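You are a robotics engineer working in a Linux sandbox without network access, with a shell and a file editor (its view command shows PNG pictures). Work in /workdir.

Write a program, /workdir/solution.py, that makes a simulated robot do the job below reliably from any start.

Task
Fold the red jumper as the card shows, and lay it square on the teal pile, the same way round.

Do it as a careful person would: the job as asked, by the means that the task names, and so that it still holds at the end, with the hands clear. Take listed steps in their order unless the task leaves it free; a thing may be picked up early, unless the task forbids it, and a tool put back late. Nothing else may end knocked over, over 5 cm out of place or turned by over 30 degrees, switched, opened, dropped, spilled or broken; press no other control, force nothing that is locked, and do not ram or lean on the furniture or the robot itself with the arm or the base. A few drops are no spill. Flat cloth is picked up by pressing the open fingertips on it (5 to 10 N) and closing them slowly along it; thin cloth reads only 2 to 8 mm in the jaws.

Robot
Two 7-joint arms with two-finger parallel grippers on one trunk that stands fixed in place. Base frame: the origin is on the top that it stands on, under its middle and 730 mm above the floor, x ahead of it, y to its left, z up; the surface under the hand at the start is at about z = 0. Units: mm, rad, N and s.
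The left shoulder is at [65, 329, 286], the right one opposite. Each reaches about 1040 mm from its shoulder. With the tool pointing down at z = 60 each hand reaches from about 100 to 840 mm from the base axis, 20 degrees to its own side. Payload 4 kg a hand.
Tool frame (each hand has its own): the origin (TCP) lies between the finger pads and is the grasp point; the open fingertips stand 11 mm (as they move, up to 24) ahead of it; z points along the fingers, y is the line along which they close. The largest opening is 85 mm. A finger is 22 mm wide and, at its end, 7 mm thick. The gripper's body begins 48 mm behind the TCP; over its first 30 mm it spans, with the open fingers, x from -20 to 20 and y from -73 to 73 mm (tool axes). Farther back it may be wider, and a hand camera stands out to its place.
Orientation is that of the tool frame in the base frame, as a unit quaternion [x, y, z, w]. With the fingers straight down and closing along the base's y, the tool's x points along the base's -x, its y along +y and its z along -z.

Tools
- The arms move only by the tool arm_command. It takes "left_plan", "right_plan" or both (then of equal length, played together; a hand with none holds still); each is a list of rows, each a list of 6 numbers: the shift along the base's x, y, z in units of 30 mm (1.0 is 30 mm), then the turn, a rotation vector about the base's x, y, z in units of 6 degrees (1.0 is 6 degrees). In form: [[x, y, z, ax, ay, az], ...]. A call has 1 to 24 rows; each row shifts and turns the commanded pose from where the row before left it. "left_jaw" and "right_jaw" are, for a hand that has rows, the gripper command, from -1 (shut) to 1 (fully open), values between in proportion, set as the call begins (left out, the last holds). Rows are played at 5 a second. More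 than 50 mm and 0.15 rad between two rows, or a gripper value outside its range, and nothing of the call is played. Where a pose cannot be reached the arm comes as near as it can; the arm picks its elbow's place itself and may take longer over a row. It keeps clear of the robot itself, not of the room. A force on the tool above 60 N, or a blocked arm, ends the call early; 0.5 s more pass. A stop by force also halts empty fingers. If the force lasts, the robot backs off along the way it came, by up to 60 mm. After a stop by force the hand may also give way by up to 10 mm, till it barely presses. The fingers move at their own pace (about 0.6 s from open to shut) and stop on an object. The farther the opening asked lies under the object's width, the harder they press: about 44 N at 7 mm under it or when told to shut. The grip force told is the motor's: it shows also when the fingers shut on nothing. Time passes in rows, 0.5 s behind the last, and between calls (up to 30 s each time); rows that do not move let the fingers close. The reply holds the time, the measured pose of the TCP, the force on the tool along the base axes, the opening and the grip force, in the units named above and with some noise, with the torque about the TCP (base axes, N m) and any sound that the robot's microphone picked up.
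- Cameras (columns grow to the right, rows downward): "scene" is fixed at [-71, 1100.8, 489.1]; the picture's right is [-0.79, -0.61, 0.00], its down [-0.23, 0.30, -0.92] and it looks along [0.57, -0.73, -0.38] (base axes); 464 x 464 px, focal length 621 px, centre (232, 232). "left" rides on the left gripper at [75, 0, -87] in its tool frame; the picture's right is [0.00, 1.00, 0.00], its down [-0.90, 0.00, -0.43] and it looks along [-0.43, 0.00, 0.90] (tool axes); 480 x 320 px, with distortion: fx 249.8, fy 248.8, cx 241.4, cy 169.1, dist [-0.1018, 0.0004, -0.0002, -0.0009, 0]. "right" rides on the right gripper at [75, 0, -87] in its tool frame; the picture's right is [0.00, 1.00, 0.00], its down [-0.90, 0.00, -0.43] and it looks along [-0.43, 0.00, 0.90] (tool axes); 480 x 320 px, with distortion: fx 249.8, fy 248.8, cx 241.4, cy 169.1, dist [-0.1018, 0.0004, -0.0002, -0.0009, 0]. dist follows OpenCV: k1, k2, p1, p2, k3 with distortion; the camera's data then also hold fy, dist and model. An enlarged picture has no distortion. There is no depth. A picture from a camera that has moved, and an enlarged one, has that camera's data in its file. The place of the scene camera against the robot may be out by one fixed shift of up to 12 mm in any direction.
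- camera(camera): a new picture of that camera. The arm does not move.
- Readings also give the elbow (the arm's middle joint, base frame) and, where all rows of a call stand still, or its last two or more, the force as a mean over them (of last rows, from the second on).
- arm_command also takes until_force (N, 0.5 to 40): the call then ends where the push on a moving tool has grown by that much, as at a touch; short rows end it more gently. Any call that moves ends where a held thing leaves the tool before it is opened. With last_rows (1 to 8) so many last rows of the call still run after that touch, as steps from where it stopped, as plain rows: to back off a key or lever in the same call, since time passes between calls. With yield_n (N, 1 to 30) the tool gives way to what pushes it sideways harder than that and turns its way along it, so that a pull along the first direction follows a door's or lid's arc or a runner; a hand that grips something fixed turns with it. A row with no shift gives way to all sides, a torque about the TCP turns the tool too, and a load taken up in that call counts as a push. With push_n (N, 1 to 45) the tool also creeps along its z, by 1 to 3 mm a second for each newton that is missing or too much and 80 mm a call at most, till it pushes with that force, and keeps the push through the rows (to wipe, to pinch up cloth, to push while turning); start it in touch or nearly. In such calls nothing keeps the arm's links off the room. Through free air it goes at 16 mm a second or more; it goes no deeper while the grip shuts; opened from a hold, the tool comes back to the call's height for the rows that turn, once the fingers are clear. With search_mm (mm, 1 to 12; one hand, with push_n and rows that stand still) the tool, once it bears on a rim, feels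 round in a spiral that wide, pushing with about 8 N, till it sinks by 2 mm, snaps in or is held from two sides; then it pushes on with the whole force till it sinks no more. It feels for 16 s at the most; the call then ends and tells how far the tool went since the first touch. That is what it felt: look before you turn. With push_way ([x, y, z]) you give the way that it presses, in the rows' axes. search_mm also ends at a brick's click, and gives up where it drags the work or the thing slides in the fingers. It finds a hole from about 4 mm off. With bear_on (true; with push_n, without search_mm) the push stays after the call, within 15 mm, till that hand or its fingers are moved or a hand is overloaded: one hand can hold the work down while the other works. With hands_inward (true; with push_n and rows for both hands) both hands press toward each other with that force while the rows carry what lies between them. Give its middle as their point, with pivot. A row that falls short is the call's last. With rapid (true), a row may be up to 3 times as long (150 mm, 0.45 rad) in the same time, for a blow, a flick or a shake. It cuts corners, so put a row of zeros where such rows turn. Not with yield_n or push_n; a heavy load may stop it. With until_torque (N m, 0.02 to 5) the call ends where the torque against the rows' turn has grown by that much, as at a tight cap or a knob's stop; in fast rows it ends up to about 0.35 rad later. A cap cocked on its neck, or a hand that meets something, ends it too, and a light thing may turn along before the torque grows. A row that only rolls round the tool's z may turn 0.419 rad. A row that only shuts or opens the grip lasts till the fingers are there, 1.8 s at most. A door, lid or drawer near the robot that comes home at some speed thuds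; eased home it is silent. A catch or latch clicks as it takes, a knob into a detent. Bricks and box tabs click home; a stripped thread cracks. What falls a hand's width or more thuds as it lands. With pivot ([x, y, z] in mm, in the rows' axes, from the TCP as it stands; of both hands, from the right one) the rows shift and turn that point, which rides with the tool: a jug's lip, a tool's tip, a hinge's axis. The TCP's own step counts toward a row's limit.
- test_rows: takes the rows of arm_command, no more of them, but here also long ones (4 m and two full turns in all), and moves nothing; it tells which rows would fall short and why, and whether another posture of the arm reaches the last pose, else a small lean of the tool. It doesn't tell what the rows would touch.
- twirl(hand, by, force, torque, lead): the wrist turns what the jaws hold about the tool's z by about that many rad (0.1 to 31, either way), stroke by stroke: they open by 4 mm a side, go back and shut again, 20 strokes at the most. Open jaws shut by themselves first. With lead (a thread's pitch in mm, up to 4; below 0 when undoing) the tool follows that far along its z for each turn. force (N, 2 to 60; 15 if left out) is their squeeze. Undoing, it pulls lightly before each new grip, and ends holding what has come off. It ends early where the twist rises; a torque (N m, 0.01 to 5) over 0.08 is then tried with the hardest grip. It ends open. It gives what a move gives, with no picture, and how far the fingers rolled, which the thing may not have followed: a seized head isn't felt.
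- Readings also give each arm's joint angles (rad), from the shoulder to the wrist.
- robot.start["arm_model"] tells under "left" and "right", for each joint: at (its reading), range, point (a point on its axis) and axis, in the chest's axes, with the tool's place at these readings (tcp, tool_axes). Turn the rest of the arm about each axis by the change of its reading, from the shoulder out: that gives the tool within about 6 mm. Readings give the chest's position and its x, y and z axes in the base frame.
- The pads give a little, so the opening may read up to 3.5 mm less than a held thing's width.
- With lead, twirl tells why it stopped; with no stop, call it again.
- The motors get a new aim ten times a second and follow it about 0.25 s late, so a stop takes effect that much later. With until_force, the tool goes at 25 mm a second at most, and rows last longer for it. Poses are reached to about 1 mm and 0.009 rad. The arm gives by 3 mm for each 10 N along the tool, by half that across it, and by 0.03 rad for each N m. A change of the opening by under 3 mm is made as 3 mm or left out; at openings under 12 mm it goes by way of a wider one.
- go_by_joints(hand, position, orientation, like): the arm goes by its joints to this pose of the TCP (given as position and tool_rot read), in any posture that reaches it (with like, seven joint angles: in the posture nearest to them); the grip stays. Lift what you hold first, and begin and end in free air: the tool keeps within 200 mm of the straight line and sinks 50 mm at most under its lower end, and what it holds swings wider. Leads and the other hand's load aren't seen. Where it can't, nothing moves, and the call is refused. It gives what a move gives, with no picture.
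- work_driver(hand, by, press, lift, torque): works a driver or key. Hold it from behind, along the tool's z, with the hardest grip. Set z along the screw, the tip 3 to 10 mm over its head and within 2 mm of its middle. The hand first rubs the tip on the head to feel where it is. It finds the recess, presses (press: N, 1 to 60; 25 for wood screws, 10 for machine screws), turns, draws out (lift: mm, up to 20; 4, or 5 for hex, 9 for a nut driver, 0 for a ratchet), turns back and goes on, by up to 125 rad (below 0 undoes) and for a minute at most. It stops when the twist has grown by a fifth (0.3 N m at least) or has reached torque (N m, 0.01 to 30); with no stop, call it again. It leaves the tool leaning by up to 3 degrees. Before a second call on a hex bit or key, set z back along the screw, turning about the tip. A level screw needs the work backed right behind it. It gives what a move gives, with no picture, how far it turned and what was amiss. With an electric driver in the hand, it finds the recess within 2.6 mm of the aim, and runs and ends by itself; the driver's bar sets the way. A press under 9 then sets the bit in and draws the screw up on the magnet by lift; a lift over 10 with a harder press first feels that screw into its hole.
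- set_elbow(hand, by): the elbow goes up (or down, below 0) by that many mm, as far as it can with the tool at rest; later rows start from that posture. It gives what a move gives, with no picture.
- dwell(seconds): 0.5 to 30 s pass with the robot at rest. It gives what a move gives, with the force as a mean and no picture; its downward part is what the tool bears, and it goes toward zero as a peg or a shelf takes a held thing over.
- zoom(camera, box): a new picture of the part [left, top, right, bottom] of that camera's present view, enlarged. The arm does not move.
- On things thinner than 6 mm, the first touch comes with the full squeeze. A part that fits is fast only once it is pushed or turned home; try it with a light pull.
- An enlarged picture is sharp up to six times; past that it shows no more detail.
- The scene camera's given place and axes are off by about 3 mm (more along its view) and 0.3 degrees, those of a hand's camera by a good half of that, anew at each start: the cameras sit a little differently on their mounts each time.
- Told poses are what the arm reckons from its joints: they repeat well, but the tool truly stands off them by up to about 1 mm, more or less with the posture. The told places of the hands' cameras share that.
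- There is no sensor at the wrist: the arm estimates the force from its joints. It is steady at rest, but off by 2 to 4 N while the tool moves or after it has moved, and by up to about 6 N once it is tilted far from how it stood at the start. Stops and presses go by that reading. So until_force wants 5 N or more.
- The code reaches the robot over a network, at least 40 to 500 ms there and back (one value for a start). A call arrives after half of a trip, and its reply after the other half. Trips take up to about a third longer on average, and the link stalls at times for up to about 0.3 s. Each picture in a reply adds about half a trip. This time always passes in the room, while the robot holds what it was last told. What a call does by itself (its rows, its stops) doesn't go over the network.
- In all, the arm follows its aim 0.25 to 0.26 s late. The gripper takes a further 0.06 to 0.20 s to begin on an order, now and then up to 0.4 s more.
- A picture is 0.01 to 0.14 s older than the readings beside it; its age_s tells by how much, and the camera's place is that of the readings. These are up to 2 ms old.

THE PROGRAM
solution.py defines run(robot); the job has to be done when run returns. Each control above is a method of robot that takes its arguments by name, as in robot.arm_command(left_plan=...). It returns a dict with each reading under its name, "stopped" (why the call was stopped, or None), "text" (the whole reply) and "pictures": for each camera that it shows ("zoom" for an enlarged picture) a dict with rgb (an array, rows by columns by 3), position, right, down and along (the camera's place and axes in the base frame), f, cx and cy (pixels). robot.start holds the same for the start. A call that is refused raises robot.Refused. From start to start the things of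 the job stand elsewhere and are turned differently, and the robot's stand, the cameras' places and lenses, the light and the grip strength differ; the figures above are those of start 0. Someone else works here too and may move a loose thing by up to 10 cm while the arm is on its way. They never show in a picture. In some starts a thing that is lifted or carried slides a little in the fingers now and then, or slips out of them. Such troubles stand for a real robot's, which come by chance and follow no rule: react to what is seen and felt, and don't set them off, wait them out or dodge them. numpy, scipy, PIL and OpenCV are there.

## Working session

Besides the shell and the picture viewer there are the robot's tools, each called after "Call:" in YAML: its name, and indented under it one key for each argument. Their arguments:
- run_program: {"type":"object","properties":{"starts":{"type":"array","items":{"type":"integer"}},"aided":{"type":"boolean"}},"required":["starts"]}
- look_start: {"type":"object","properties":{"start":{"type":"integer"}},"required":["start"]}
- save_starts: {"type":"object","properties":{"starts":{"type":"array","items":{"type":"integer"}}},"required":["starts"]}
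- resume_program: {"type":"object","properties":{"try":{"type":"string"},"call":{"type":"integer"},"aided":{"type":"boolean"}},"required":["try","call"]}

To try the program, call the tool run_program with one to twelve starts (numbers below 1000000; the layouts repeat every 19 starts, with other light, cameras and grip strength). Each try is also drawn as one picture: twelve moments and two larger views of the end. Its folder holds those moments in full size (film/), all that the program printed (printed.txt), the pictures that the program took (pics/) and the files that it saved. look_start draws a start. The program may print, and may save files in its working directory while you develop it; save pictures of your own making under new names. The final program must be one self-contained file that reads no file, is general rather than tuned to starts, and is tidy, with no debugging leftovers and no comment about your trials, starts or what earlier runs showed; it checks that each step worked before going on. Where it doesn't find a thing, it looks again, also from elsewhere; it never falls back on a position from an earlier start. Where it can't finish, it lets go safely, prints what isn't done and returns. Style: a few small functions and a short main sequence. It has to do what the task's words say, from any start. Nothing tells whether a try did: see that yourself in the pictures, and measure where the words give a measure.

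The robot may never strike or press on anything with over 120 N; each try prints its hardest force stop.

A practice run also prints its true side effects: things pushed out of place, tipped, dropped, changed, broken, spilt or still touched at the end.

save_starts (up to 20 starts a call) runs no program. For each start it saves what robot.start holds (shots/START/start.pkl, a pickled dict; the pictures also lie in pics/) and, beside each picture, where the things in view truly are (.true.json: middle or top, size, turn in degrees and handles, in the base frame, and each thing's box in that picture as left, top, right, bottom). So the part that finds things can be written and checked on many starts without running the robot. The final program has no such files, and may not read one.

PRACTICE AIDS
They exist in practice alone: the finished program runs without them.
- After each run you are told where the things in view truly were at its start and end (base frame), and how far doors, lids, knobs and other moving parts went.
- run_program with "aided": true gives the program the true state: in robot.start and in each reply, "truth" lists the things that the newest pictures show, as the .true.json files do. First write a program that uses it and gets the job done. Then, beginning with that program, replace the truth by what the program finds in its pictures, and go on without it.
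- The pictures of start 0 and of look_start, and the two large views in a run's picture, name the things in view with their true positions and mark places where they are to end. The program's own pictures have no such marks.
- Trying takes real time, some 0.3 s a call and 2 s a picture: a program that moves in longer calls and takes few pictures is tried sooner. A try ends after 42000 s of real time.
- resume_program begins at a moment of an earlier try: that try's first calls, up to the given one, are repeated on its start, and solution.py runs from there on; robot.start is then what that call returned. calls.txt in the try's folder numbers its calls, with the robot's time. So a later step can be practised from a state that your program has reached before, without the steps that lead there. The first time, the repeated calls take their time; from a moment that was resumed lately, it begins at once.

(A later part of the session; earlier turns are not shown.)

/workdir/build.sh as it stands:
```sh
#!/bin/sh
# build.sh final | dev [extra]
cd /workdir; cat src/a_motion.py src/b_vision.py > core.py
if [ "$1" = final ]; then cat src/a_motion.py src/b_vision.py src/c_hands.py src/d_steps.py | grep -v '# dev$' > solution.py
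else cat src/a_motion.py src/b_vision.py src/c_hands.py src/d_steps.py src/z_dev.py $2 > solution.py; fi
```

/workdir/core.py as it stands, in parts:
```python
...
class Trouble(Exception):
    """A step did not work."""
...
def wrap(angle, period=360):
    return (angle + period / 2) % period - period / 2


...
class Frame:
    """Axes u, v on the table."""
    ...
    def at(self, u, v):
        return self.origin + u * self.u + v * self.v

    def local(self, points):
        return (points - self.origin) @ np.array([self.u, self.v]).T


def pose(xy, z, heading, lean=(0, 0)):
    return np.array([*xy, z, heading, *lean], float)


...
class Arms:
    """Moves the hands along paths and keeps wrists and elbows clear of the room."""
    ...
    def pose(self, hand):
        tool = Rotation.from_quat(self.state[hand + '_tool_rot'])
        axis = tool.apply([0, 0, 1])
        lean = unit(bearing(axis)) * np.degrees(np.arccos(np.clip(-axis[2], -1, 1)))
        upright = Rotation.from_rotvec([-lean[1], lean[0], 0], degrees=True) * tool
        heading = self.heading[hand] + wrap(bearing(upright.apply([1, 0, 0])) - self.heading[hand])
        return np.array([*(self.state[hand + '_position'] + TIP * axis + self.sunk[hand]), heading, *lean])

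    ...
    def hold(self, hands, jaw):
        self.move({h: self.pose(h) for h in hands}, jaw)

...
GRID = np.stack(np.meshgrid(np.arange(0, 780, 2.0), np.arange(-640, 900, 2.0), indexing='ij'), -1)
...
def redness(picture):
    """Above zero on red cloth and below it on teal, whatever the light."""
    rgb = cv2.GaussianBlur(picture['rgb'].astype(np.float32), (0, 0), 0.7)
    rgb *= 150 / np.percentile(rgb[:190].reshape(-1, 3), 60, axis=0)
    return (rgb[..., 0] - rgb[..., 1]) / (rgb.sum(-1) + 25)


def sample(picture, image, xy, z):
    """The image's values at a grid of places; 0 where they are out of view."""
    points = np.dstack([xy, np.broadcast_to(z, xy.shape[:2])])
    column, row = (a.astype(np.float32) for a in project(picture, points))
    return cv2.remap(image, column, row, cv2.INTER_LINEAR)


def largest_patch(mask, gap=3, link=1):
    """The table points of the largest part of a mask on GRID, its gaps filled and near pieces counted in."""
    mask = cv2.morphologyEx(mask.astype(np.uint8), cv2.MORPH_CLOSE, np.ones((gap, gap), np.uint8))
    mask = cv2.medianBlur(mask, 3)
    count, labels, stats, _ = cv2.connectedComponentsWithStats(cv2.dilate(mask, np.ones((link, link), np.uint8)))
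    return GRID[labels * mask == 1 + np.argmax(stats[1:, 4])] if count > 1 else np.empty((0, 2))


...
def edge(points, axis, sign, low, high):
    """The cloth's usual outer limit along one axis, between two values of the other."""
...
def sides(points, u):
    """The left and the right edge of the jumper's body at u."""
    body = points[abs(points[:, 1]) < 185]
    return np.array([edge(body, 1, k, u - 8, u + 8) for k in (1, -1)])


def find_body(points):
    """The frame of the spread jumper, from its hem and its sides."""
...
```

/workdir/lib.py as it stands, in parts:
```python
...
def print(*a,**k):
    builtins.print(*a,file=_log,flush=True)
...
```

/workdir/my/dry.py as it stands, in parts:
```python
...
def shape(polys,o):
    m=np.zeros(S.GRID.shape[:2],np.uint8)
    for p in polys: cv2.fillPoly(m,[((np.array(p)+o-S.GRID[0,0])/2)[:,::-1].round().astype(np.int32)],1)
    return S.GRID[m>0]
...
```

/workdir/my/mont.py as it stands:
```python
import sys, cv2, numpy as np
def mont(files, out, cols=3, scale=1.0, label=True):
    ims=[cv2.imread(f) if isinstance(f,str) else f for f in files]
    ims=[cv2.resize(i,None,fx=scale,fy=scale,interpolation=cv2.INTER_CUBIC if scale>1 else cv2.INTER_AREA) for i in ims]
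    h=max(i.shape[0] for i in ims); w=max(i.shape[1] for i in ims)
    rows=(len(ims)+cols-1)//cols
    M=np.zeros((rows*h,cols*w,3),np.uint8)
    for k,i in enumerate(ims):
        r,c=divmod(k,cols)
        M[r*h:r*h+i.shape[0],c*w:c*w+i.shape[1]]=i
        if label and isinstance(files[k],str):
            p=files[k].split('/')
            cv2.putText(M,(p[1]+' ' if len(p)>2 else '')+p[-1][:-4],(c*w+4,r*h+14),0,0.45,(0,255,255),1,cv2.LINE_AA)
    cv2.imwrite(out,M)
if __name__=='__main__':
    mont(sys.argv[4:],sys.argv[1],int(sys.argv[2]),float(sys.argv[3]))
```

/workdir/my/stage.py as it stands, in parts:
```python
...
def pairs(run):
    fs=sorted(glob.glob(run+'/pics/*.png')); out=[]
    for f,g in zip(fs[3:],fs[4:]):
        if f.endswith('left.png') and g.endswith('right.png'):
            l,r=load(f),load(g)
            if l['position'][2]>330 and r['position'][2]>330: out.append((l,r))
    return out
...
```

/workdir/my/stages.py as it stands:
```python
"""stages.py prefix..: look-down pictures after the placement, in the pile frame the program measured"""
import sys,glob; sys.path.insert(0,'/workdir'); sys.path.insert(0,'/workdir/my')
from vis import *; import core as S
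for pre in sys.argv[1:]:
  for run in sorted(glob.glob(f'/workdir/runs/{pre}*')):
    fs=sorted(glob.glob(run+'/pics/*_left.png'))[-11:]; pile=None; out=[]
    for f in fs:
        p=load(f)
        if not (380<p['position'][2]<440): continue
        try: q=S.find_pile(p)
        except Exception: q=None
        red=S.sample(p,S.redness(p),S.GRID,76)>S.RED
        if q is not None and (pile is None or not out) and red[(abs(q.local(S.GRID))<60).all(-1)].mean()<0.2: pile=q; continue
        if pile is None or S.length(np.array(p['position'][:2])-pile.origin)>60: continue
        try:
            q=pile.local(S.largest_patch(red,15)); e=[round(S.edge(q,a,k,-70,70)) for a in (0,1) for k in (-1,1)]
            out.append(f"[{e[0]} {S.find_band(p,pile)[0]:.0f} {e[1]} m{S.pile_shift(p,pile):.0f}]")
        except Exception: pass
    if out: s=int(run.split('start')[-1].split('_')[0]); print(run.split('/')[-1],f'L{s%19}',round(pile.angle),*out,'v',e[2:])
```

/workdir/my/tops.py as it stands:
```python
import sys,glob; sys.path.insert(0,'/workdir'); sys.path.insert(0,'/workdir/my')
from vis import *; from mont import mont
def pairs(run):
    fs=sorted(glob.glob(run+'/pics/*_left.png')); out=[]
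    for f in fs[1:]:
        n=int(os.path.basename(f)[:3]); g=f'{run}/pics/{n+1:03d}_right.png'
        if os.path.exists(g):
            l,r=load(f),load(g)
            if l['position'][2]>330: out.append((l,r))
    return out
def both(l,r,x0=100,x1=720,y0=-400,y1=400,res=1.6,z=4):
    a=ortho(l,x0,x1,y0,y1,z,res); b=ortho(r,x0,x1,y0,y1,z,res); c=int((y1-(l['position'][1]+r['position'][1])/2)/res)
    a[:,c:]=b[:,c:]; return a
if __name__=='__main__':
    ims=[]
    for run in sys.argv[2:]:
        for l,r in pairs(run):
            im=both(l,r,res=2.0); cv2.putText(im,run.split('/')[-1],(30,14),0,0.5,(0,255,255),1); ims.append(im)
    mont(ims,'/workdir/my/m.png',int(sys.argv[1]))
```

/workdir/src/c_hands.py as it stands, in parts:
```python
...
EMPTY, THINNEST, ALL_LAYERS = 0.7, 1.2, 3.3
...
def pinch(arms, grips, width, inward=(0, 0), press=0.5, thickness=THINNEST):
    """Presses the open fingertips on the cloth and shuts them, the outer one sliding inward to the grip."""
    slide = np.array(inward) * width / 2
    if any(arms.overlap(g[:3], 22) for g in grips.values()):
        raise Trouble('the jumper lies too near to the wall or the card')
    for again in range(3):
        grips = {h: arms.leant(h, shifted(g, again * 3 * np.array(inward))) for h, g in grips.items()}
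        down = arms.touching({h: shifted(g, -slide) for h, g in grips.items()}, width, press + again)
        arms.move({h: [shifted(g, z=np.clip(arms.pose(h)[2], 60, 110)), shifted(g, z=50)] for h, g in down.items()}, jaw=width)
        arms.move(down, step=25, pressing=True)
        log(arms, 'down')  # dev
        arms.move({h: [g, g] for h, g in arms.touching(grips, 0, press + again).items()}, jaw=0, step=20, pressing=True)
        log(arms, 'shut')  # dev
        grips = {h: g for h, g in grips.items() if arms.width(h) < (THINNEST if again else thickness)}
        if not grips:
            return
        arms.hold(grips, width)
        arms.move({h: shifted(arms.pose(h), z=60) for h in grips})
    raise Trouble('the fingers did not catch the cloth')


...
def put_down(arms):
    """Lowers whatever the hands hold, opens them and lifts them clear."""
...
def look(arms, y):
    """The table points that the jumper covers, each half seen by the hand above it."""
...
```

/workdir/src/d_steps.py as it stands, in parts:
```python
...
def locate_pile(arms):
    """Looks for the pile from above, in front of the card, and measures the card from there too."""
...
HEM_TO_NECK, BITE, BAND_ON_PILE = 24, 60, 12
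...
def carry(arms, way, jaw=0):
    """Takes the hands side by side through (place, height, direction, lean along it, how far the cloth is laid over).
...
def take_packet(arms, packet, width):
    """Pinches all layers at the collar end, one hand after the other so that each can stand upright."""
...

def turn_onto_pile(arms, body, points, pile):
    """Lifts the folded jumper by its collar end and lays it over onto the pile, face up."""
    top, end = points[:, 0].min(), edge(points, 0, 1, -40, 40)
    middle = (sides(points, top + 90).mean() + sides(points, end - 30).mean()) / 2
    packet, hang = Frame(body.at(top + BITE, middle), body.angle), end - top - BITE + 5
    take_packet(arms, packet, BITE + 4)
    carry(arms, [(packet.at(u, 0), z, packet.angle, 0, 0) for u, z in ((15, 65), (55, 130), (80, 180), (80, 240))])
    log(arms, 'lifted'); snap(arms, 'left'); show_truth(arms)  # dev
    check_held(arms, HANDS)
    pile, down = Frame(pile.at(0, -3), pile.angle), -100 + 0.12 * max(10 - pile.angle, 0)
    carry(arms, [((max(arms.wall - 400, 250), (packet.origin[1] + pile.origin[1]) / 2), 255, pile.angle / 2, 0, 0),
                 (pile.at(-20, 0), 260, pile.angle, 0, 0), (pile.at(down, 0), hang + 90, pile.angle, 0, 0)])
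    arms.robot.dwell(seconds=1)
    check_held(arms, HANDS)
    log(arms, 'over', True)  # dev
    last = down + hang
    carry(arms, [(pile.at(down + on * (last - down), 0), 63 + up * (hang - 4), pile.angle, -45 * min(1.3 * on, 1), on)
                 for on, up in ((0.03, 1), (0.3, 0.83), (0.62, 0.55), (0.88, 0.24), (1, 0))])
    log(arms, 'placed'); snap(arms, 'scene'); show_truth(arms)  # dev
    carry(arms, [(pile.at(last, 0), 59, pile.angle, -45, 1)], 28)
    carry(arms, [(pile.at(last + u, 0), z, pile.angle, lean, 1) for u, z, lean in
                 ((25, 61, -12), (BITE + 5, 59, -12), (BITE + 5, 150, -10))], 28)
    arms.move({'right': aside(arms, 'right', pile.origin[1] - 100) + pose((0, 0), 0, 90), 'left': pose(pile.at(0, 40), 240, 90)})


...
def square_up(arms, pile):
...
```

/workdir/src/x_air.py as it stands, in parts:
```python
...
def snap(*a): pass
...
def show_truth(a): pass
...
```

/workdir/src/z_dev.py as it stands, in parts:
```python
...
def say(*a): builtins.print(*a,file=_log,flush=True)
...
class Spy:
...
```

```bash
cd /workdir && cat >> my/ends.txt <<'E'
1658 357 379 53 288 343 -71
1659 403 305 55 331 268 -66
1660 272 508 56 187 491 -83
1661 420 438 59 335 461 -109
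1662 408 692 57 331 678 -81
1663 313 604 55 229 645 -123
1664 420 386 56 336 388 -93
1665 353 367 56 272 388 -111
1666 417 648 54 328 644 -90
1667 353 598 54 278 641 -123
1669 412 463 64 323 444 -90
E
python3 my/judge.py 4 044 ""; python3 my/stages.py 044; tail -32 runs/044_start1668/calls.txt
```

```text
1658 L5 218 edges [-82, 79, -74, 83] box [-83. -88.] [86. 91.] neck [77. 12.] 53.0 band [6. 4.]
1659 L6 194 edges [-84, 77, -78, 89] box [-88. -83.] [83. 94.] neck [81.  5.] 55.0 band [3. 5.]
1660 L7 385 edges [-79, 86, -77, 88] box [-80. -84.] [90. 92.] neck [86.  7.] 56.0 band [ 8. -0.]
1661 L8 190 edges [-79, 83, -84, 86] box [-80. -86.] [91. 91.] neck [88.  6.] 59.0 band [ 7. -0.]
1662 L9 225 edges [-86, 77, -76, 82] box [-86. -84.] [86. 85.] neck [78.  2.] 57.0 band [1. 3.]
1663 L10 305 edges [-83, 86, -71, 94] box [-83. -79.] [92. 97.] neck [93. 11.] 55.0 band [7. 4.]
1664 L11 205 edges [-87, 79, -82, 88] box [-89. -84.] [ 86. 102.] neck [84.  2.] 56.0 band [2. 2.]
1665 L12 208 edges [-89, 75, -75, 83] box [-94. -80.] [79. 86.] neck [83.  9.] 56.0 band [-1.  5.]
1666 L13 244 edges [-85, 83, -89, 85] box [-84. -94.] [88. 88.] neck [89.  4.] 54.0 band [3. 2.]
1667 L14 224 edges [-89, 81, -82, 84] box [-91. -89.] [88. 87.] neck [86.  5.] 54.0 band [6. 5.]
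1669 L16 182 edges [-70, 86, -69, 85] box [-73. -74.] [91. 86.] neck [89. 19.] 64.0 band [11.  8.]
044_start1658 L5 19 [-86 -7 71 m0] [-86 -5 70 m0] [-79 6 77 m0] [-83 5 78 m0] v [-77, 80]
044_start1659 L6 24 [-86 -9 72 m0] [-86 -8 72 m0] [-80 5 78 m0] [-78 8 79 m0] [-83 4 79 m0] v [-83, 83]
044_start1660 L7 8 [-80 6 82 m0] [-80 8 84 m0] [-82 5 83 m0] v [-81, 84]
044_start1661 L8 -19 [-85 -13 77 m0] [-76 5 83 m0] [-73 11 87 m0] [-78 8 85 m0] v [-84, 86]
044_start1662 L9 9 [-87 -8 70 m2] [-87 -7 71 m2] [-79 6 80 m0] [-83 4 79 m0] v [-80, 79]
044_start1663 L10 -32 [-85 -2 81 m0] [-82 4 83 m0] [-80 10 87 m0] [-83 8 87 m0] v [-77, 89]
044_start1664 L11 -2 [-90 -13 78 m0] [-82 2 80 m0] [-81 5 81 m0] [-80 5 82 m0] [-80 7 82 m0] [-84 5 82 m0] v [-86, 84]
044_start1665 L12 -21 [-88 -8 70 m1] [-81 7 81 m0] [-85 3 80 m0] v [-78, 81]
044_start1666 L13 0 [-90 -9 75 m1] [-88 -8 77 m1] [-80 7 85 m0] [-82 6 85 m0] v [-92, 82]
044_start1667 L14 -32 [-91 -2 77 m0] [-91 -1 78 m0] [-86 7 81 m0] [-89 6 81 m0] v [-85, 81]
044_start1669 L16 2 [-76 -13 69 m0] [-63 15 91 m0] [-70 9 85 m0] v [-73, 81]
109 275.0 s arm_command
110 277.5 s arm_command
111 280.1 s arm_command
112 282.3 s arm_command
113 285.0 s go_by_joints
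114 288.1 s go_by_joints
115 290.3 s arm_command
116 290.9 s camera
117 291.7 s camera
118 294.1 s arm_command
119 294.6 s camera
120 297.6 s arm_command
121 298.2 s camera
122 302.9 s arm_command
123 308.4 s go_by_joints
124 310.6 s arm_command
125 312.1 s arm_command
126 314.5 s arm_command
127 318.9 s arm_command
128 320.3 s arm_command
129 321.9 s arm_command
130 323.5 s arm_command
131 325.3 s arm_command
132 328.5 s arm_command
133 329.9 s arm_command
134 331.6 s arm_command
135 333.0 s arm_command
136 334.8 s arm_command
137 337.6 s arm_command
138 339.3 s arm_command
139 341.0 s arm_command
140 342.9 s arm_command
```

View /workdir/my/m.png

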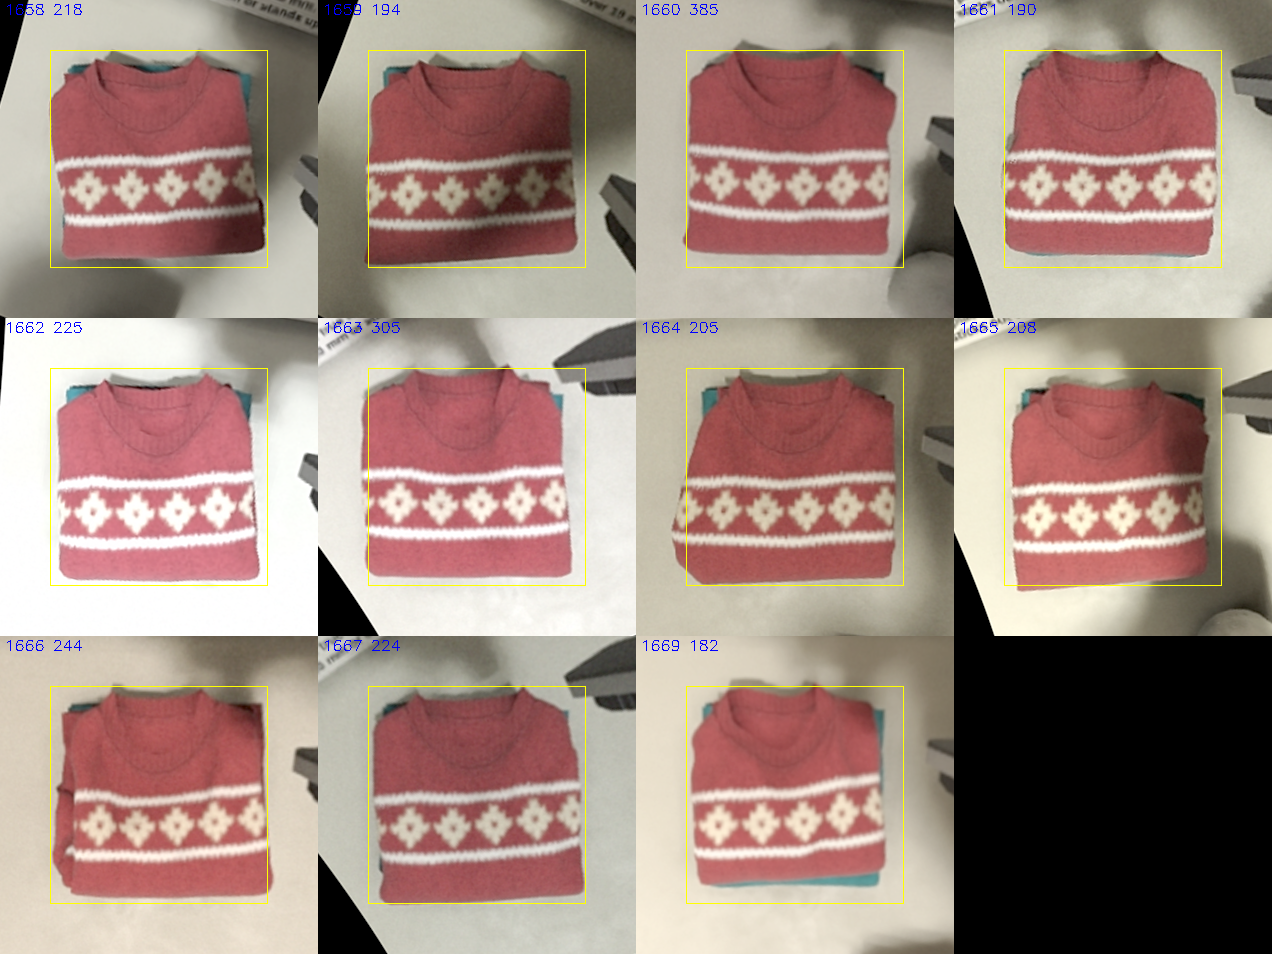

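View /workdir/runs/044_start1668/film.png

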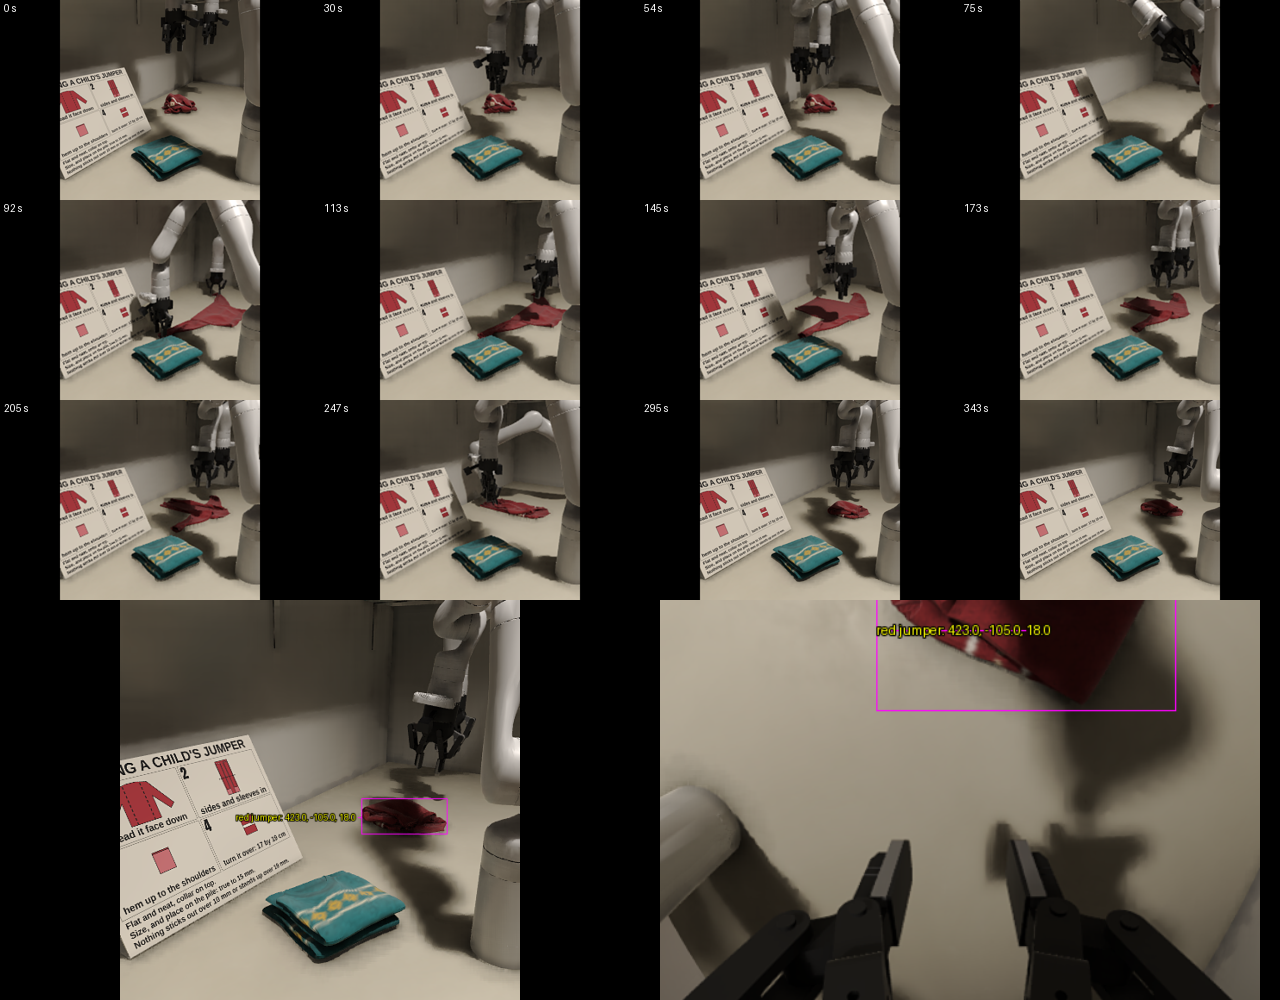

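```bash
cd /workdir && cat my/looks.py; BOX="(230,720,-400,200)" RES=2.2 python3 my/looks.py 5 044 "1668 1669 1665" 1 -4 -3 -2 -1
```

```text
"""looks.py cols prefix "starts" idx... : top views of look pairs, centred on the look line. env BOX=(x0,x1,dy0,dy1) RES"""
import sys,glob,re; sys.path.insert(0,'/workdir'); sys.path.insert(0,'/workdir/my')
from tops import *
from stage import runs,pairs
if __name__=='__main__':
    ims=[]; box=eval(os.environ.get('BOX','(150,720,-400,400)')); res=float(os.environ.get('RES',1.7)); only=sys.argv[3].split()
    for run in runs(sys.argv[2]):
        s=run.split('start')[-1]
        if only and s not in only: continue
        ps=pairs(run)
        for i in sys.argv[4:]:
            i=int(i)
            if i>=len(ps) or -i>len(ps): continue
            l,r=ps[i]; y=(l['position'][1]+r['position'][1])/2
            im=both(l,r,box[0],box[1],round(y)+box[2],round(y)+box[3],res=res,z=float(os.environ.get('Z',6))); im=(255*(im/255.)**0.7).astype(np.uint8)
            cv2.putText(im,f'{s} #{i}',(30,14),0,0.5,(255,0,0),1); ims.append(im)
    mont(ims,'/workdir/my/m.png',int(sys.argv[1]))
```

View /workdir/my/m.png

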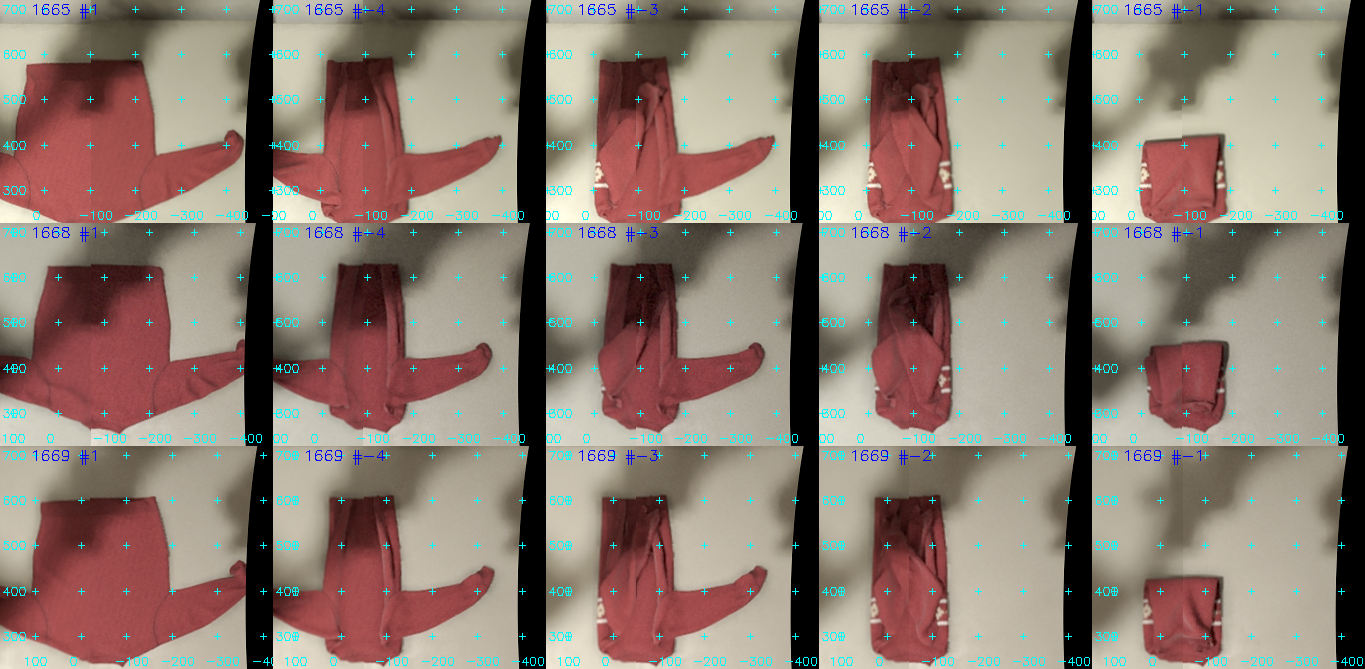

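```bash
cd /workdir && cat > my/pts.py <<'E'
import sys,glob; sys.path.insert(0,'/workdir'); sys.path.insert(0,'/workdir/my')
from vis import *; import core as S
from stage import runs,pairs
def points(l,r):
    y=(l['position'][1]+r['position'][1])/2
    a,b=(S.sample(p,S.redness(p),S.GRID,8) for p in (l,r))
    return S.largest_patch(np.where(S.GRID[...,1]>y,a,b)>S.RED)
if __name__=='__main__':
    ps=pairs(sys.argv[1]); body=S.find_body(points(*ps[int(sys.argv[2])])); q=body.local(points(*ps[-1])); print(len(ps),body.origin,body.angle)
    top,end=q[:,0].min(),S.edge(q,0,1,-40,40); mid=(S.sides(q,top+90).mean()+S.sides(q,end-30).mean())/2
    print(top,end,mid,body.at(top+60,mid),body.at(*q.mean(0)))
E
python3 my/pts.py runs/044_start1668 1
```

```text
7 [271.16134963 -92.82018973] -1.5551918144733137
-5.986816634607497 183.61188038472866 -0.9190784809942656 [325.12969331 -95.20484124] [366.36190209 -99.58423341]
```

```bash
cd /workdir && cat > src/x_peek.py <<'E'
def run(robot):
    arms=Arms(Spy(robot)); arms.card=np.array([518.,445.]); packet=Frame((325.1,-95.2),-1.555)
    global log
    old=log
    def log(arms,tag,q=False): old(arms,tag,q); snap(arms,'left'); show_truth(arms)
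    try:
        snap(arms,'scene','right'); log(arms,'start',True)
        grip=pose(packet.at(0,65),0,packet.angle+90,7*packet.u)
        pinch(arms,{'left':grip},64,packet.u,1.5,ALL_LAYERS)
    except Exception: say(traceback.format_exc())
E
./build.sh dev src/x_peek.py
```

```text
(no output)
```

Call:
resume_program:
  try: "044_start1668"
  call: 121
  aided: true

```text
start 1668: the program ran to its end; ended at 310 s after 8 calls; force stops 0; side effects: jumper is still touched; picture: runs/045_start1668/film.png
truly, at the start (base frame, mm): red jumper middle [530.0, -53.0, 24.0], its own corners (two of the hem, then the upper outer ends) [[553.0, 42.0, 5.0], [610.0, -147.0, 3.0], [550.0, -98.0, 9.0], [475.0, -53.0, 3.0]], the middle of its top edge [598.0, -35.0, 1.0], 20% lying open; folded teal jumper middle [320.0, 397.0, 38.0], turned -109.0 degrees; folded teal jumper middle [324.0, 402.0, 13.0], turned -112.0 degrees; folding card middle [606.0, 445.0, 133.0], turned -93.0 degrees
truly, at the end (base frame, mm): red jumper middle [390.0, -95.0, 17.0], its own corners (two of the hem, then the upper outer ends) [[431.0, -131.0, 25.0], [412.0, -105.0, 17.0], [312.0, -117.0, 15.0], [341.0, -46.0, 5.0]], the middle of its top edge [282.0, -81.0, 9.0], 20% lying open; folded teal jumper middle [320.0, 397.0, 38.0], turned -109.0 degrees; folded teal jumper middle [324.0, 402.0, 13.0], turned -112.0 degrees
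```

```bash
cd /workdir && ./build.sh final; cut -c1-220 runs/045_start1668/log.txt; python3 my/mont.py my/m.png 3 1.0 runs/045_start1668/pics/*_left.png; ls runs/045_start1668/pics | grep png
```

```text
[start] t=298.2 real=1174 l:[354, 378, 301, 90, 20, 12] F[-1, -1, 1] w40.4 sw14 r:[350, -224, 170, -90, 0, -6] F[-3, -2, 0] w40.4 sw-4
      left [0.635, -0.339, 0.349, 2.142, 0.471, 1.072, -2.035] [-47.1, 416.0, 682.9]
      right [0.815, 0.188, 0.428, 2.075, 0.024, 0.934, -1.976] [120.0, -275.0, 699.1]
    truth centre=[388, -94, 18] own_corners=[[433, -129, 24], [412, -104, 17], [310, -120, 15], [334, -44, 22]] neck=[269, -90, 3] top_z=47 0.22
[down] t=305.6 real=1183 l:[296, -31, -1, 89, 8, 0] F[0, 1, 7] w64.8 sw-2 r:[350, -224, 170, -90, 0, -6] F[-3, -1, 0] w40.4 sw-4
    truth centre=[387, -94, 17] own_corners=[[430, -129, 25], [410, -104, 17], [310, -120, 15], [331, -42, 5]] neck=[269, -89, 3] top_z=48 0.21
[shut] t=308.7 real=1218 l:[329, -33, 6, 88, 7, -1] F[0, 1, 16] w3.6 sw-1 r:[350, -224, 170, -90, 0, -6] F[-3, -2, 0] w40.4 sw-4
    truth centre=[390, -95, 17] own_corners=[[431, -131, 25], [412, -105, 17], [312, -117, 15], [341, -46, 5]] neck=[282, -81, 9] top_z=47 0.2
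151_left.png
152_scene.png
153_right.png
154_left.png
157_left.png
159_left.png
```

View /workdir/my/m.png

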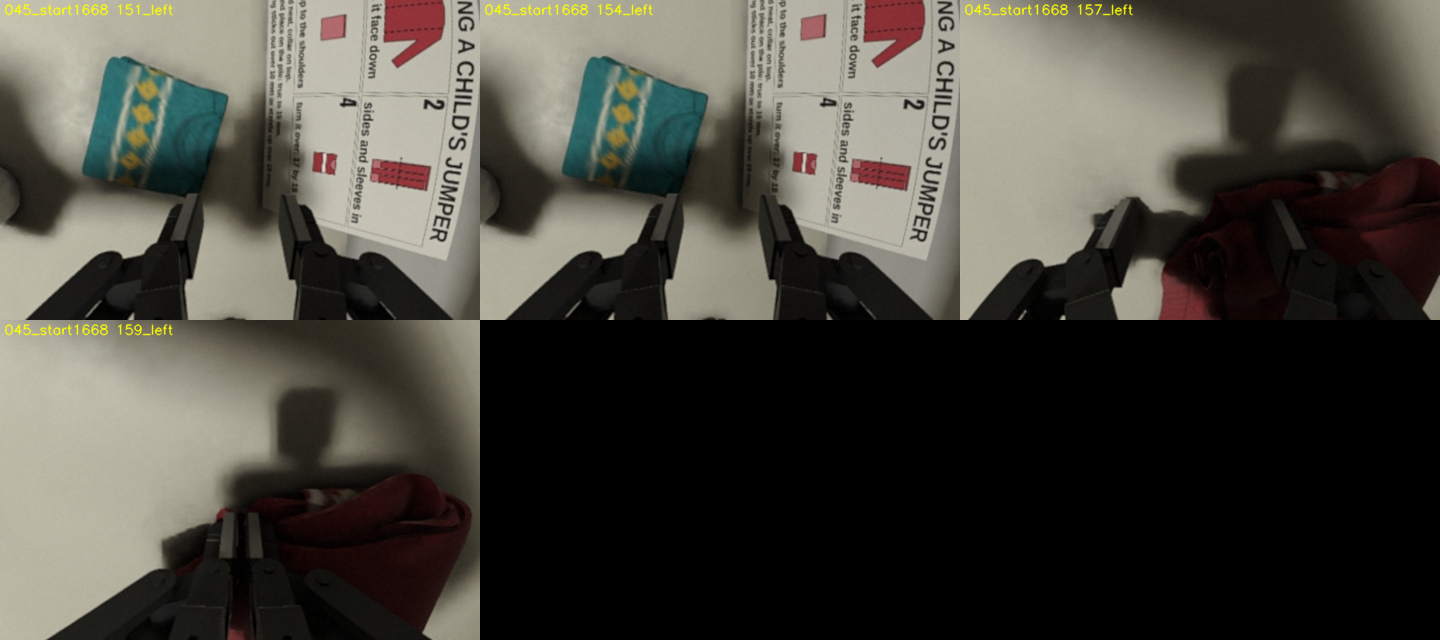

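```bash
cd /workdir && python3 - <<'E'
import glob
for r in sorted(glob.glob('runs/04[124]_*')):
    L=[l.split() for l in open(r+'/calls.txt')]
    d=[i for i,l in enumerate(L) if l[3]=='dwell']
    if not d: continue
    i=d[-1]; j=max(k for k in range(i) if L[k][3]=='camera')
    print(r[5:],f'L{int(r.split("start")[1])%19}',j+1,' '.join(f"{L[k][3][0]}{float(L[k][1])-float(L[k-1][1]):.1f}" for k in range(j+1,i)))
E
grep -h -B12 '^\[lifted' runs/03[4-9]_*/log.txt | grep '^\[lifted' | grep -o ' w[0-9.]*' | paste - - | tr '\n' ';'
```

```text
041_start1520 L0 133 a3.6 g5.5 a2.7 a1.4 a2.7 a1.4 a2.0 a1.2 a2.1 a4.7 a6.7
041_start1521 L1 151 a4.0 g5.6 a2.5 a1.1 a1.9 a1.3 a1.9 a1.1 a1.8 a5.1 a6.4
041_start1522 L2 148 a4.1 g5.4 a1.8 a1.1 a2.0 a1.9 a2.6 a1.1 a2.2 a5.0 a7.1
041_start1523 L3 122 a4.1 g5.3 a1.9 a1.2 a2.3 a2.2 a2.0 a1.3 a2.0 a4.7 a5.9
041_start1525 L5 137 a3.4 g5.3 a1.8 a1.1 a1.9 a1.6 a1.9 a1.1 a2.0 a4.7 a5.9
041_start1526 L6 133 a4.2 g5.6 a1.9 a1.1 a2.3 a1.3 a2.0 a1.2 a2.1 a4.5 a6.7
041_start1527 L7 356 a2.3 a2.5 g5.4 a1.8 a1.1 a1.9 s2.2 a2.2 a2.1 a1.3 a2.3 a3.9 a2.5 a9.3
041_start1528 L8 120 a4.3 g5.7 a2.0 a1.2 a2.1 a1.4 a2.0 a1.2 a2.1 a5.3 a6.8
041_start1529 L9 152 a4.1 g5.6 a2.8 a1.1 a1.8 a1.5 a2.8 a1.2 a2.0 a5.1 a6.3
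041_start1530 L10 185 a4.2 g5.5 g2.2 a2.0 a1.4 a1.4 a1.5 a2.0 a1.3 a2.0 a4.7 a1.6 a7.6
041_start1531 L11 127 a4.1 g5.4 a1.8 a1.1 a2.0 a1.5 a1.9 a1.1 a2.3 a5.1 a5.6
042_start1532 L12 135 a4.1 g5.4 a1.8 a1.3 a1.4 a1.5 a2.0 a1.1 a2.0 a5.1 a6.1
042_start1533 L13 151 a4.0 g5.8 a1.8 a1.1 a1.9 a1.4 a1.7 a1.1 a1.9 a4.6 a6.5
042_start1534 L14 167 a4.3 g5.6 a2.7 a1.2 a2.0 a1.8 a1.9 a1.2 a2.0 a5.0 a7.6
042_start1535 L15 120 a4.1 g5.4 a1.7 a1.4 a2.0 a2.1 a1.8 a1.4 a2.0 a4.3 a6.5
042_start1536 L16 115 a3.6 g5.5 a1.8 a1.0 a2.2 a1.8 a1.7 a1.1 a2.1 a5.1 a5.4
042_start1537 L17 142 a4.3 g5.6 a2.7 a1.3 a2.7 a1.3 a2.7 a1.1 a1.9 a4.7 a5.7 a3.2
042_start1538 L18 141 a4.1 g5.4 a1.7 a1.1 a2.1 a1.4 a1.8 a1.2 a1.9 a4.8 a5.4
042_start1565 L7 355 a2.4 a2.0 g5.4 a2.0 a1.5 a2.0 s2.4 a1.7 a2.0 a1.3 a1.9 a3.4 a2.0 a8.3
042_start1584 L7 296 a3.7 g5.6 a2.1 a1.5 a2.2 s2.4 a1.9 a2.9 a1.5 s2.9 a2.2 a4.6 a2.0 a8.6
042_start1603 L7 265 a3.5 g5.4 g2.1 a1.8 a1.2 a1.9 s1.9 a1.4 a1.8 s1.7 a1.1 a2.0 s5.5 a2.0 a1.9 a4.0 a2.5 a2.7 a3.7
042_start1622 L7 253 a3.4 g5.4 a1.8 a1.1 a1.9 s2.3 a1.6 a1.9 a1.3 s2.9 a1.7 a3.7 a1.8 a3.2 a2.5 a2.7 a4.8
042_start1641 L7 278 a4.3 g5.4 a2.0 a1.2 a2.1 s2.1 a1.4 a2.0 a1.4 s2.2 a1.9 s5.3 a2.7 a1.9 a9.0
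044_start1658 L5 141 a4.1 g5.3 a1.8 a1.1 a2.1 a1.6 a2.0 a1.0 a2.0 a5.3 a5.7
044_start1659 L6 115 a3.8 g5.7 a2.0 a1.5 a2.3 a1.6 a2.8 a1.5 a2.2 a5.4 a5.8
044_start1660 L7 283 a2.7 a2.2 g5.7 a2.1 a1.5 a2.3 s2.5 a1.9 a2.2 a1.5 a2.4 a4.0 a2.0 a4.2 a2.9 a2.8 a4.3
044_start1661 L8 117 a4.7 g5.9 a2.3 a1.5 a3.2 a1.7 a2.3 a1.5 a2.3 a5.4 a6.8
044_start1662 L9 150 a2.9 a1.9 g5.7 a2.6 a1.2 a2.4 a1.4 a1.8 a1.3 a2.0 a4.6 a6.8
044_start1663 L10 209 a4.1 g5.4 a2.5 a1.2 a1.9 a2.0 a1.8 a1.4 a1.9 a4.5 a3.8 a2.0 a2.3 a1.6 a1.3
044_start1664 L11 116 a4.3 g5.3 g2.2 a1.9 a1.1 a2.0 a2.2 a1.9 a1.2 a2.0 a4.9 a5.8
044_start1665 L12 142 a4.1 g5.3 a1.8 a1.1 a1.9 a1.5 a2.1 a1.0 a2.2 a5.2 a6.0
044_start1666 L13 163 g2.7 s1.0 a2.6 s1.0 a2.0 g5.1 a1.9 a1.1 a2.4 a1.6 g2.7 a1.6 a1.4 a2.2 a5.3 a6.9
044_start1667 L14 150 a4.2 g5.6 a2.0 a1.2 a1.9 a1.6 a1.8 a1.4 a2.3 a5.1 a6.9
044_start1668 L15 12 g3.2 g11.7 a2.3 a1.6 a2.5 a4.6 a3.7 d1.8 a1.4 d1.7 a1.5 d1.8 a1.4 d1.8 a1.4
044_start1669 L16 121 a4.3 g5.4 a2.1 a1.2 a2.3 a2.6 a2.2 a1.2 a2.2 a5.2 a6.1
 w8.1	 w5.9; w6.4	 w5.1; w6.4	 w7.2; w5.9	 w6.8; w6.5	 w6.0; w7.1	 w7.7; w7.2	 w6.4; w4.0	 w6.7; w3.5	 w5.9; w5.6	 w7.7; w6.6	 w5.9; w6.8	 w5.0; w4.8	 w6.4; w5.1	 w4.5; w6.8	 w7.2; w6.8	 w6.1; w4.3	 w8.2; w6.9	 w7.1; w3.6	 w8.0; w6.7	 w4.8; w4.4	 w6.4; w3.8	 w5.2; w4.5	 w4.8; w7.7	 w5.3; w6.1	 w7.1; w6.4	 w6.0; w4.8	 w4.3; w4.5	 w8.4; w5.7	 w4.7; w6.7	 w4.9; w3.6	 w6.8; w4.9	 w5.2; w6.4	 w3.9; w7.7	 w2.6; w7.5	 w5.2; w6.5	 w4.1; w5.7	 w5.3; w4.8	 w4.8; w4.8	 w4.8;
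```

```bash
cd /workdir && python3 - <<'E'
import sys; sys.path.insert(0,'my'); from ed import *
sub(C,"        arms.hold(grips, width)\n","        arms.hold(grips, 16)\n")
s=open(D).read()
a=s.index("def turn_onto_pile"); b=s.index("    carry(arms, [(packet.at(u, 0), z, packet.angle, 0, 0)")
s=s[:a]+'''def pick_up(arms, body, points):
    """Takes the folded jumper, after a new look if it was not caught; gives where it is held and the length beyond."""
    for _ in range(3):
        packet, size = find_packet(body, points)
        packet = Frame(packet.at(BITE, 0), packet.angle)
        say('    packet', packet.origin, packet.angle, size)  # dev
        try:
            take_packet(arms, packet, BITE + 4)
            return packet, size - BITE + 5
        except Trouble:
            put_down(arms)
            points = body.local(look(arms, body.origin[1]))
    raise Trouble('the folded jumper could not be picked up')


def turn_onto_pile(arms, body, points, pile):
    """Lifts the folded jumper by its collar end and lays it over onto the pile, face up."""
    packet, hang = pick_up(arms, body, points)
'''+s[b:]
open(D,'w').write(s)
s=open(B).read().rstrip('\n')
s+='''


def find_packet(body, points):
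    """The frame of the folded jumper at the middle of its collar end, and its length; a slight skew is only its shape."""
    turn = wrap(cv2.minAreaRect(points.astype(np.float32))[2], 90)
    turned = Frame((0, 0), turn if abs(turn) > 9 else 0)
    points = turned.local(points)
    top, v = points[:, 0].min(), points[:, 1].mean()
    end = edge(points, 0, 1, v - 40, v + 40)
    v += np.mean([sides(points - [0, v], u) for u in (top + 90, end - 30)])
    return Frame(body.at(*turned.at(top, v)), body.angle + turned.angle), end - top
'''
open(B,'w').write(s)
E
./build.sh dev; python3 - <<'E'
import sys,glob; sys.path.insert(0,'/workdir/my'); sys.path.insert(0,'/workdir')
from pts import *
for r in sorted(glob.glob('/workdir/runs/04[124]_*')):
    ps=pairs(r)
    if len(ps)<6: continue
    P=[points(*p) for p in ps]
    i=max(k for k,p in enumerate(P) if len(p)*4>125000); body=S.find_body(P[i]); q=body.local(P[-1])
    f,n=S.find_packet(body,q); print(r[-13:],round(body.angle,1),round(S.wrap(cv2.minAreaRect(q.astype(np.float32))[2],90),1),body.local(f.origin).round(),round(n))
E
```

```text
Traceback (most recent call last):
  File "<stdin>", line 7, in <module>
ValueError: max() iterable argument is empty
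```

```bash
cd /workdir && python3 - <<'E'
import sys,glob; sys.path.insert(0,'/workdir/my'); sys.path.insert(0,'/workdir')
from pts import *
for r in sorted(glob.glob('/workdir/runs/04[124]_*')):
    ps=pairs(r)
    if len(ps)<6: continue
    P=[points(*p) for p in ps]; m=max(map(len,P))
    i=max(k for k,p in enumerate(P) if len(p)>0.93*m); body=S.find_body(P[i]); q=body.local(P[-1])
    f,n=S.find_packet(body,q); print(r[-13:],round(body.angle,1),round(S.wrap(cv2.minAreaRect(q.astype(np.float32))[2],90),1),body.local(f.origin).round(),round(n))
E
```

```text
041_start1520 1.2 1.9 [-5. -1.] 189
041_start1521 -1.8 -1.5 [-4.  1.] 189
041_start1522 1.2 -1.2 [-5.  2.] 186
041_start1523 4.1 5.6 [-8. -3.] 179
041_start1525 0.8 2.3 [-7. -2.] 187
041_start1526 0.3 -3.0 [-6.  1.] 191
041_start1527 1.4 -1.4 [-1.  5.] 195
041_start1528 4.4 0.3 [-0.  4.] 178
041_start1529 3.0 -1.4 [-5.  4.] 185
041_start1530 -2.0 -3.6 [ 6. 11.] 187
041_start1531 1.8 1.3 [-3.  2.] 189
042_start1532 5.3 3.6 [-3. -1.] 188
042_start1533 0.9 0.4 [-2.  0.] 185
042_start1534 3.4 2.4 [-4. -0.] 185
042_start1535 1.4 1.4 [-5.  5.] 188
042_start1536 -0.9 0.9 [2. 5.] 186
042_start1537 0.6 0.9 [-1.  3.] 187
042_start1538 -1.2 1.2 [7. 0.] 194
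042_start1565 1.7 -0.6 [-4. -5.] 192
042_start1584 -2.0 -0.6 [3. 2.] 191
042_start1603 -0.9 -0.5 [-3. -4.] 200
042_start1622 0.2 -0.2 [-6. -4.] 195
042_start1641 -0.0 -1.3 [2. 5.] 187
044_start1658 -1.2 -3.8 [-7. -5.] 192
044_start1659 2.4 0.2 [-4.  2.] 185
044_start1660 2.8 -0.5 [-3. -1.] 193
044_start1661 0.8 2.9 [-0.  3.] 184
044_start1662 0.6 -0.6 [-5. -3.] 187
044_start1663 4.3 -1.5 [ 2. -3.] 187
044_start1664 0.9 3.9 [-6.  7.] 189
044_start1665 0.8 2.5 [-3. -1.] 191
044_start1666 1.0 -1.0 [ 8. -1.] 191
044_start1667 1.6 2.6 [-6.  1.] 192
044_start1668 -1.6 2.6 [-6. -2.] 192
044_start1669 1.6 -1.6 [-8.  1.] 189
```

```bash
cd /workdir && cat > src/x_peek.py <<'E'
def run(robot):
    arms=Arms(Spy(robot)); arms.card=np.array([518.,445.]); body=Frame((271.16,-92.82),-1.555)
    global log, ALL_LAYERS
    old=log; ALL_LAYERS=99
    def log(arms,tag,q=False):
        old(arms,tag,q)
        if tag=='shut': snap(arms,'left'); show_truth(arms)
    try:
        pile=locate_pile(arms); points=body.local(look(arms,body.origin[1]))
        turn_onto_pile(arms,body,points,pile); square_up(arms,pile)
    except Exception: say(traceback.format_exc())
E
./build.sh dev src/x_peek.py
```

```text
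(no output)
```

Call:
resume_program:
  try: "044_start1668"
  call: 121
  aided: true

```text
start 1668: the program ran to its end; ended at 451 s after 68 calls; force stops 0; side effects: none; picture: runs/046_start1668/film.png
truly, at the start (base frame, mm): red jumper middle [530.0, -53.0, 24.0], its own corners (two of the hem, then the upper outer ends) [[553.0, 42.0, 5.0], [610.0, -147.0, 3.0], [550.0, -98.0, 9.0], [475.0, -53.0, 3.0]], the middle of its top edge [598.0, -35.0, 1.0], 20% lying open; folded teal jumper middle [320.0, 397.0, 38.0], turned -109.0 degrees; folded teal jumper middle [324.0, 402.0, 13.0], turned -112.0 degrees; folding card middle [606.0, 445.0, 133.0], turned -93.0 degrees
truly, at the end (base frame, mm): red jumper middle [310.0, 405.0, 68.0], its own corners (two of the hem, then the upper outer ends) [[268.0, 386.0, 65.0], [288.0, 404.0, 72.0], [357.0, 354.0, 59.0], [367.0, 426.0, 68.0]], the middle of its top edge [406.0, 376.0, 63.0], 19% lying open; folded teal jumper middle [320.0, 397.0, 38.0], turned -109.0 degrees; folded teal jumper middle [324.0, 402.0, 13.0], turned -112.0 degrees; folding card middle [606.0, 445.0, 133.0], turned -93.0 degrees
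```

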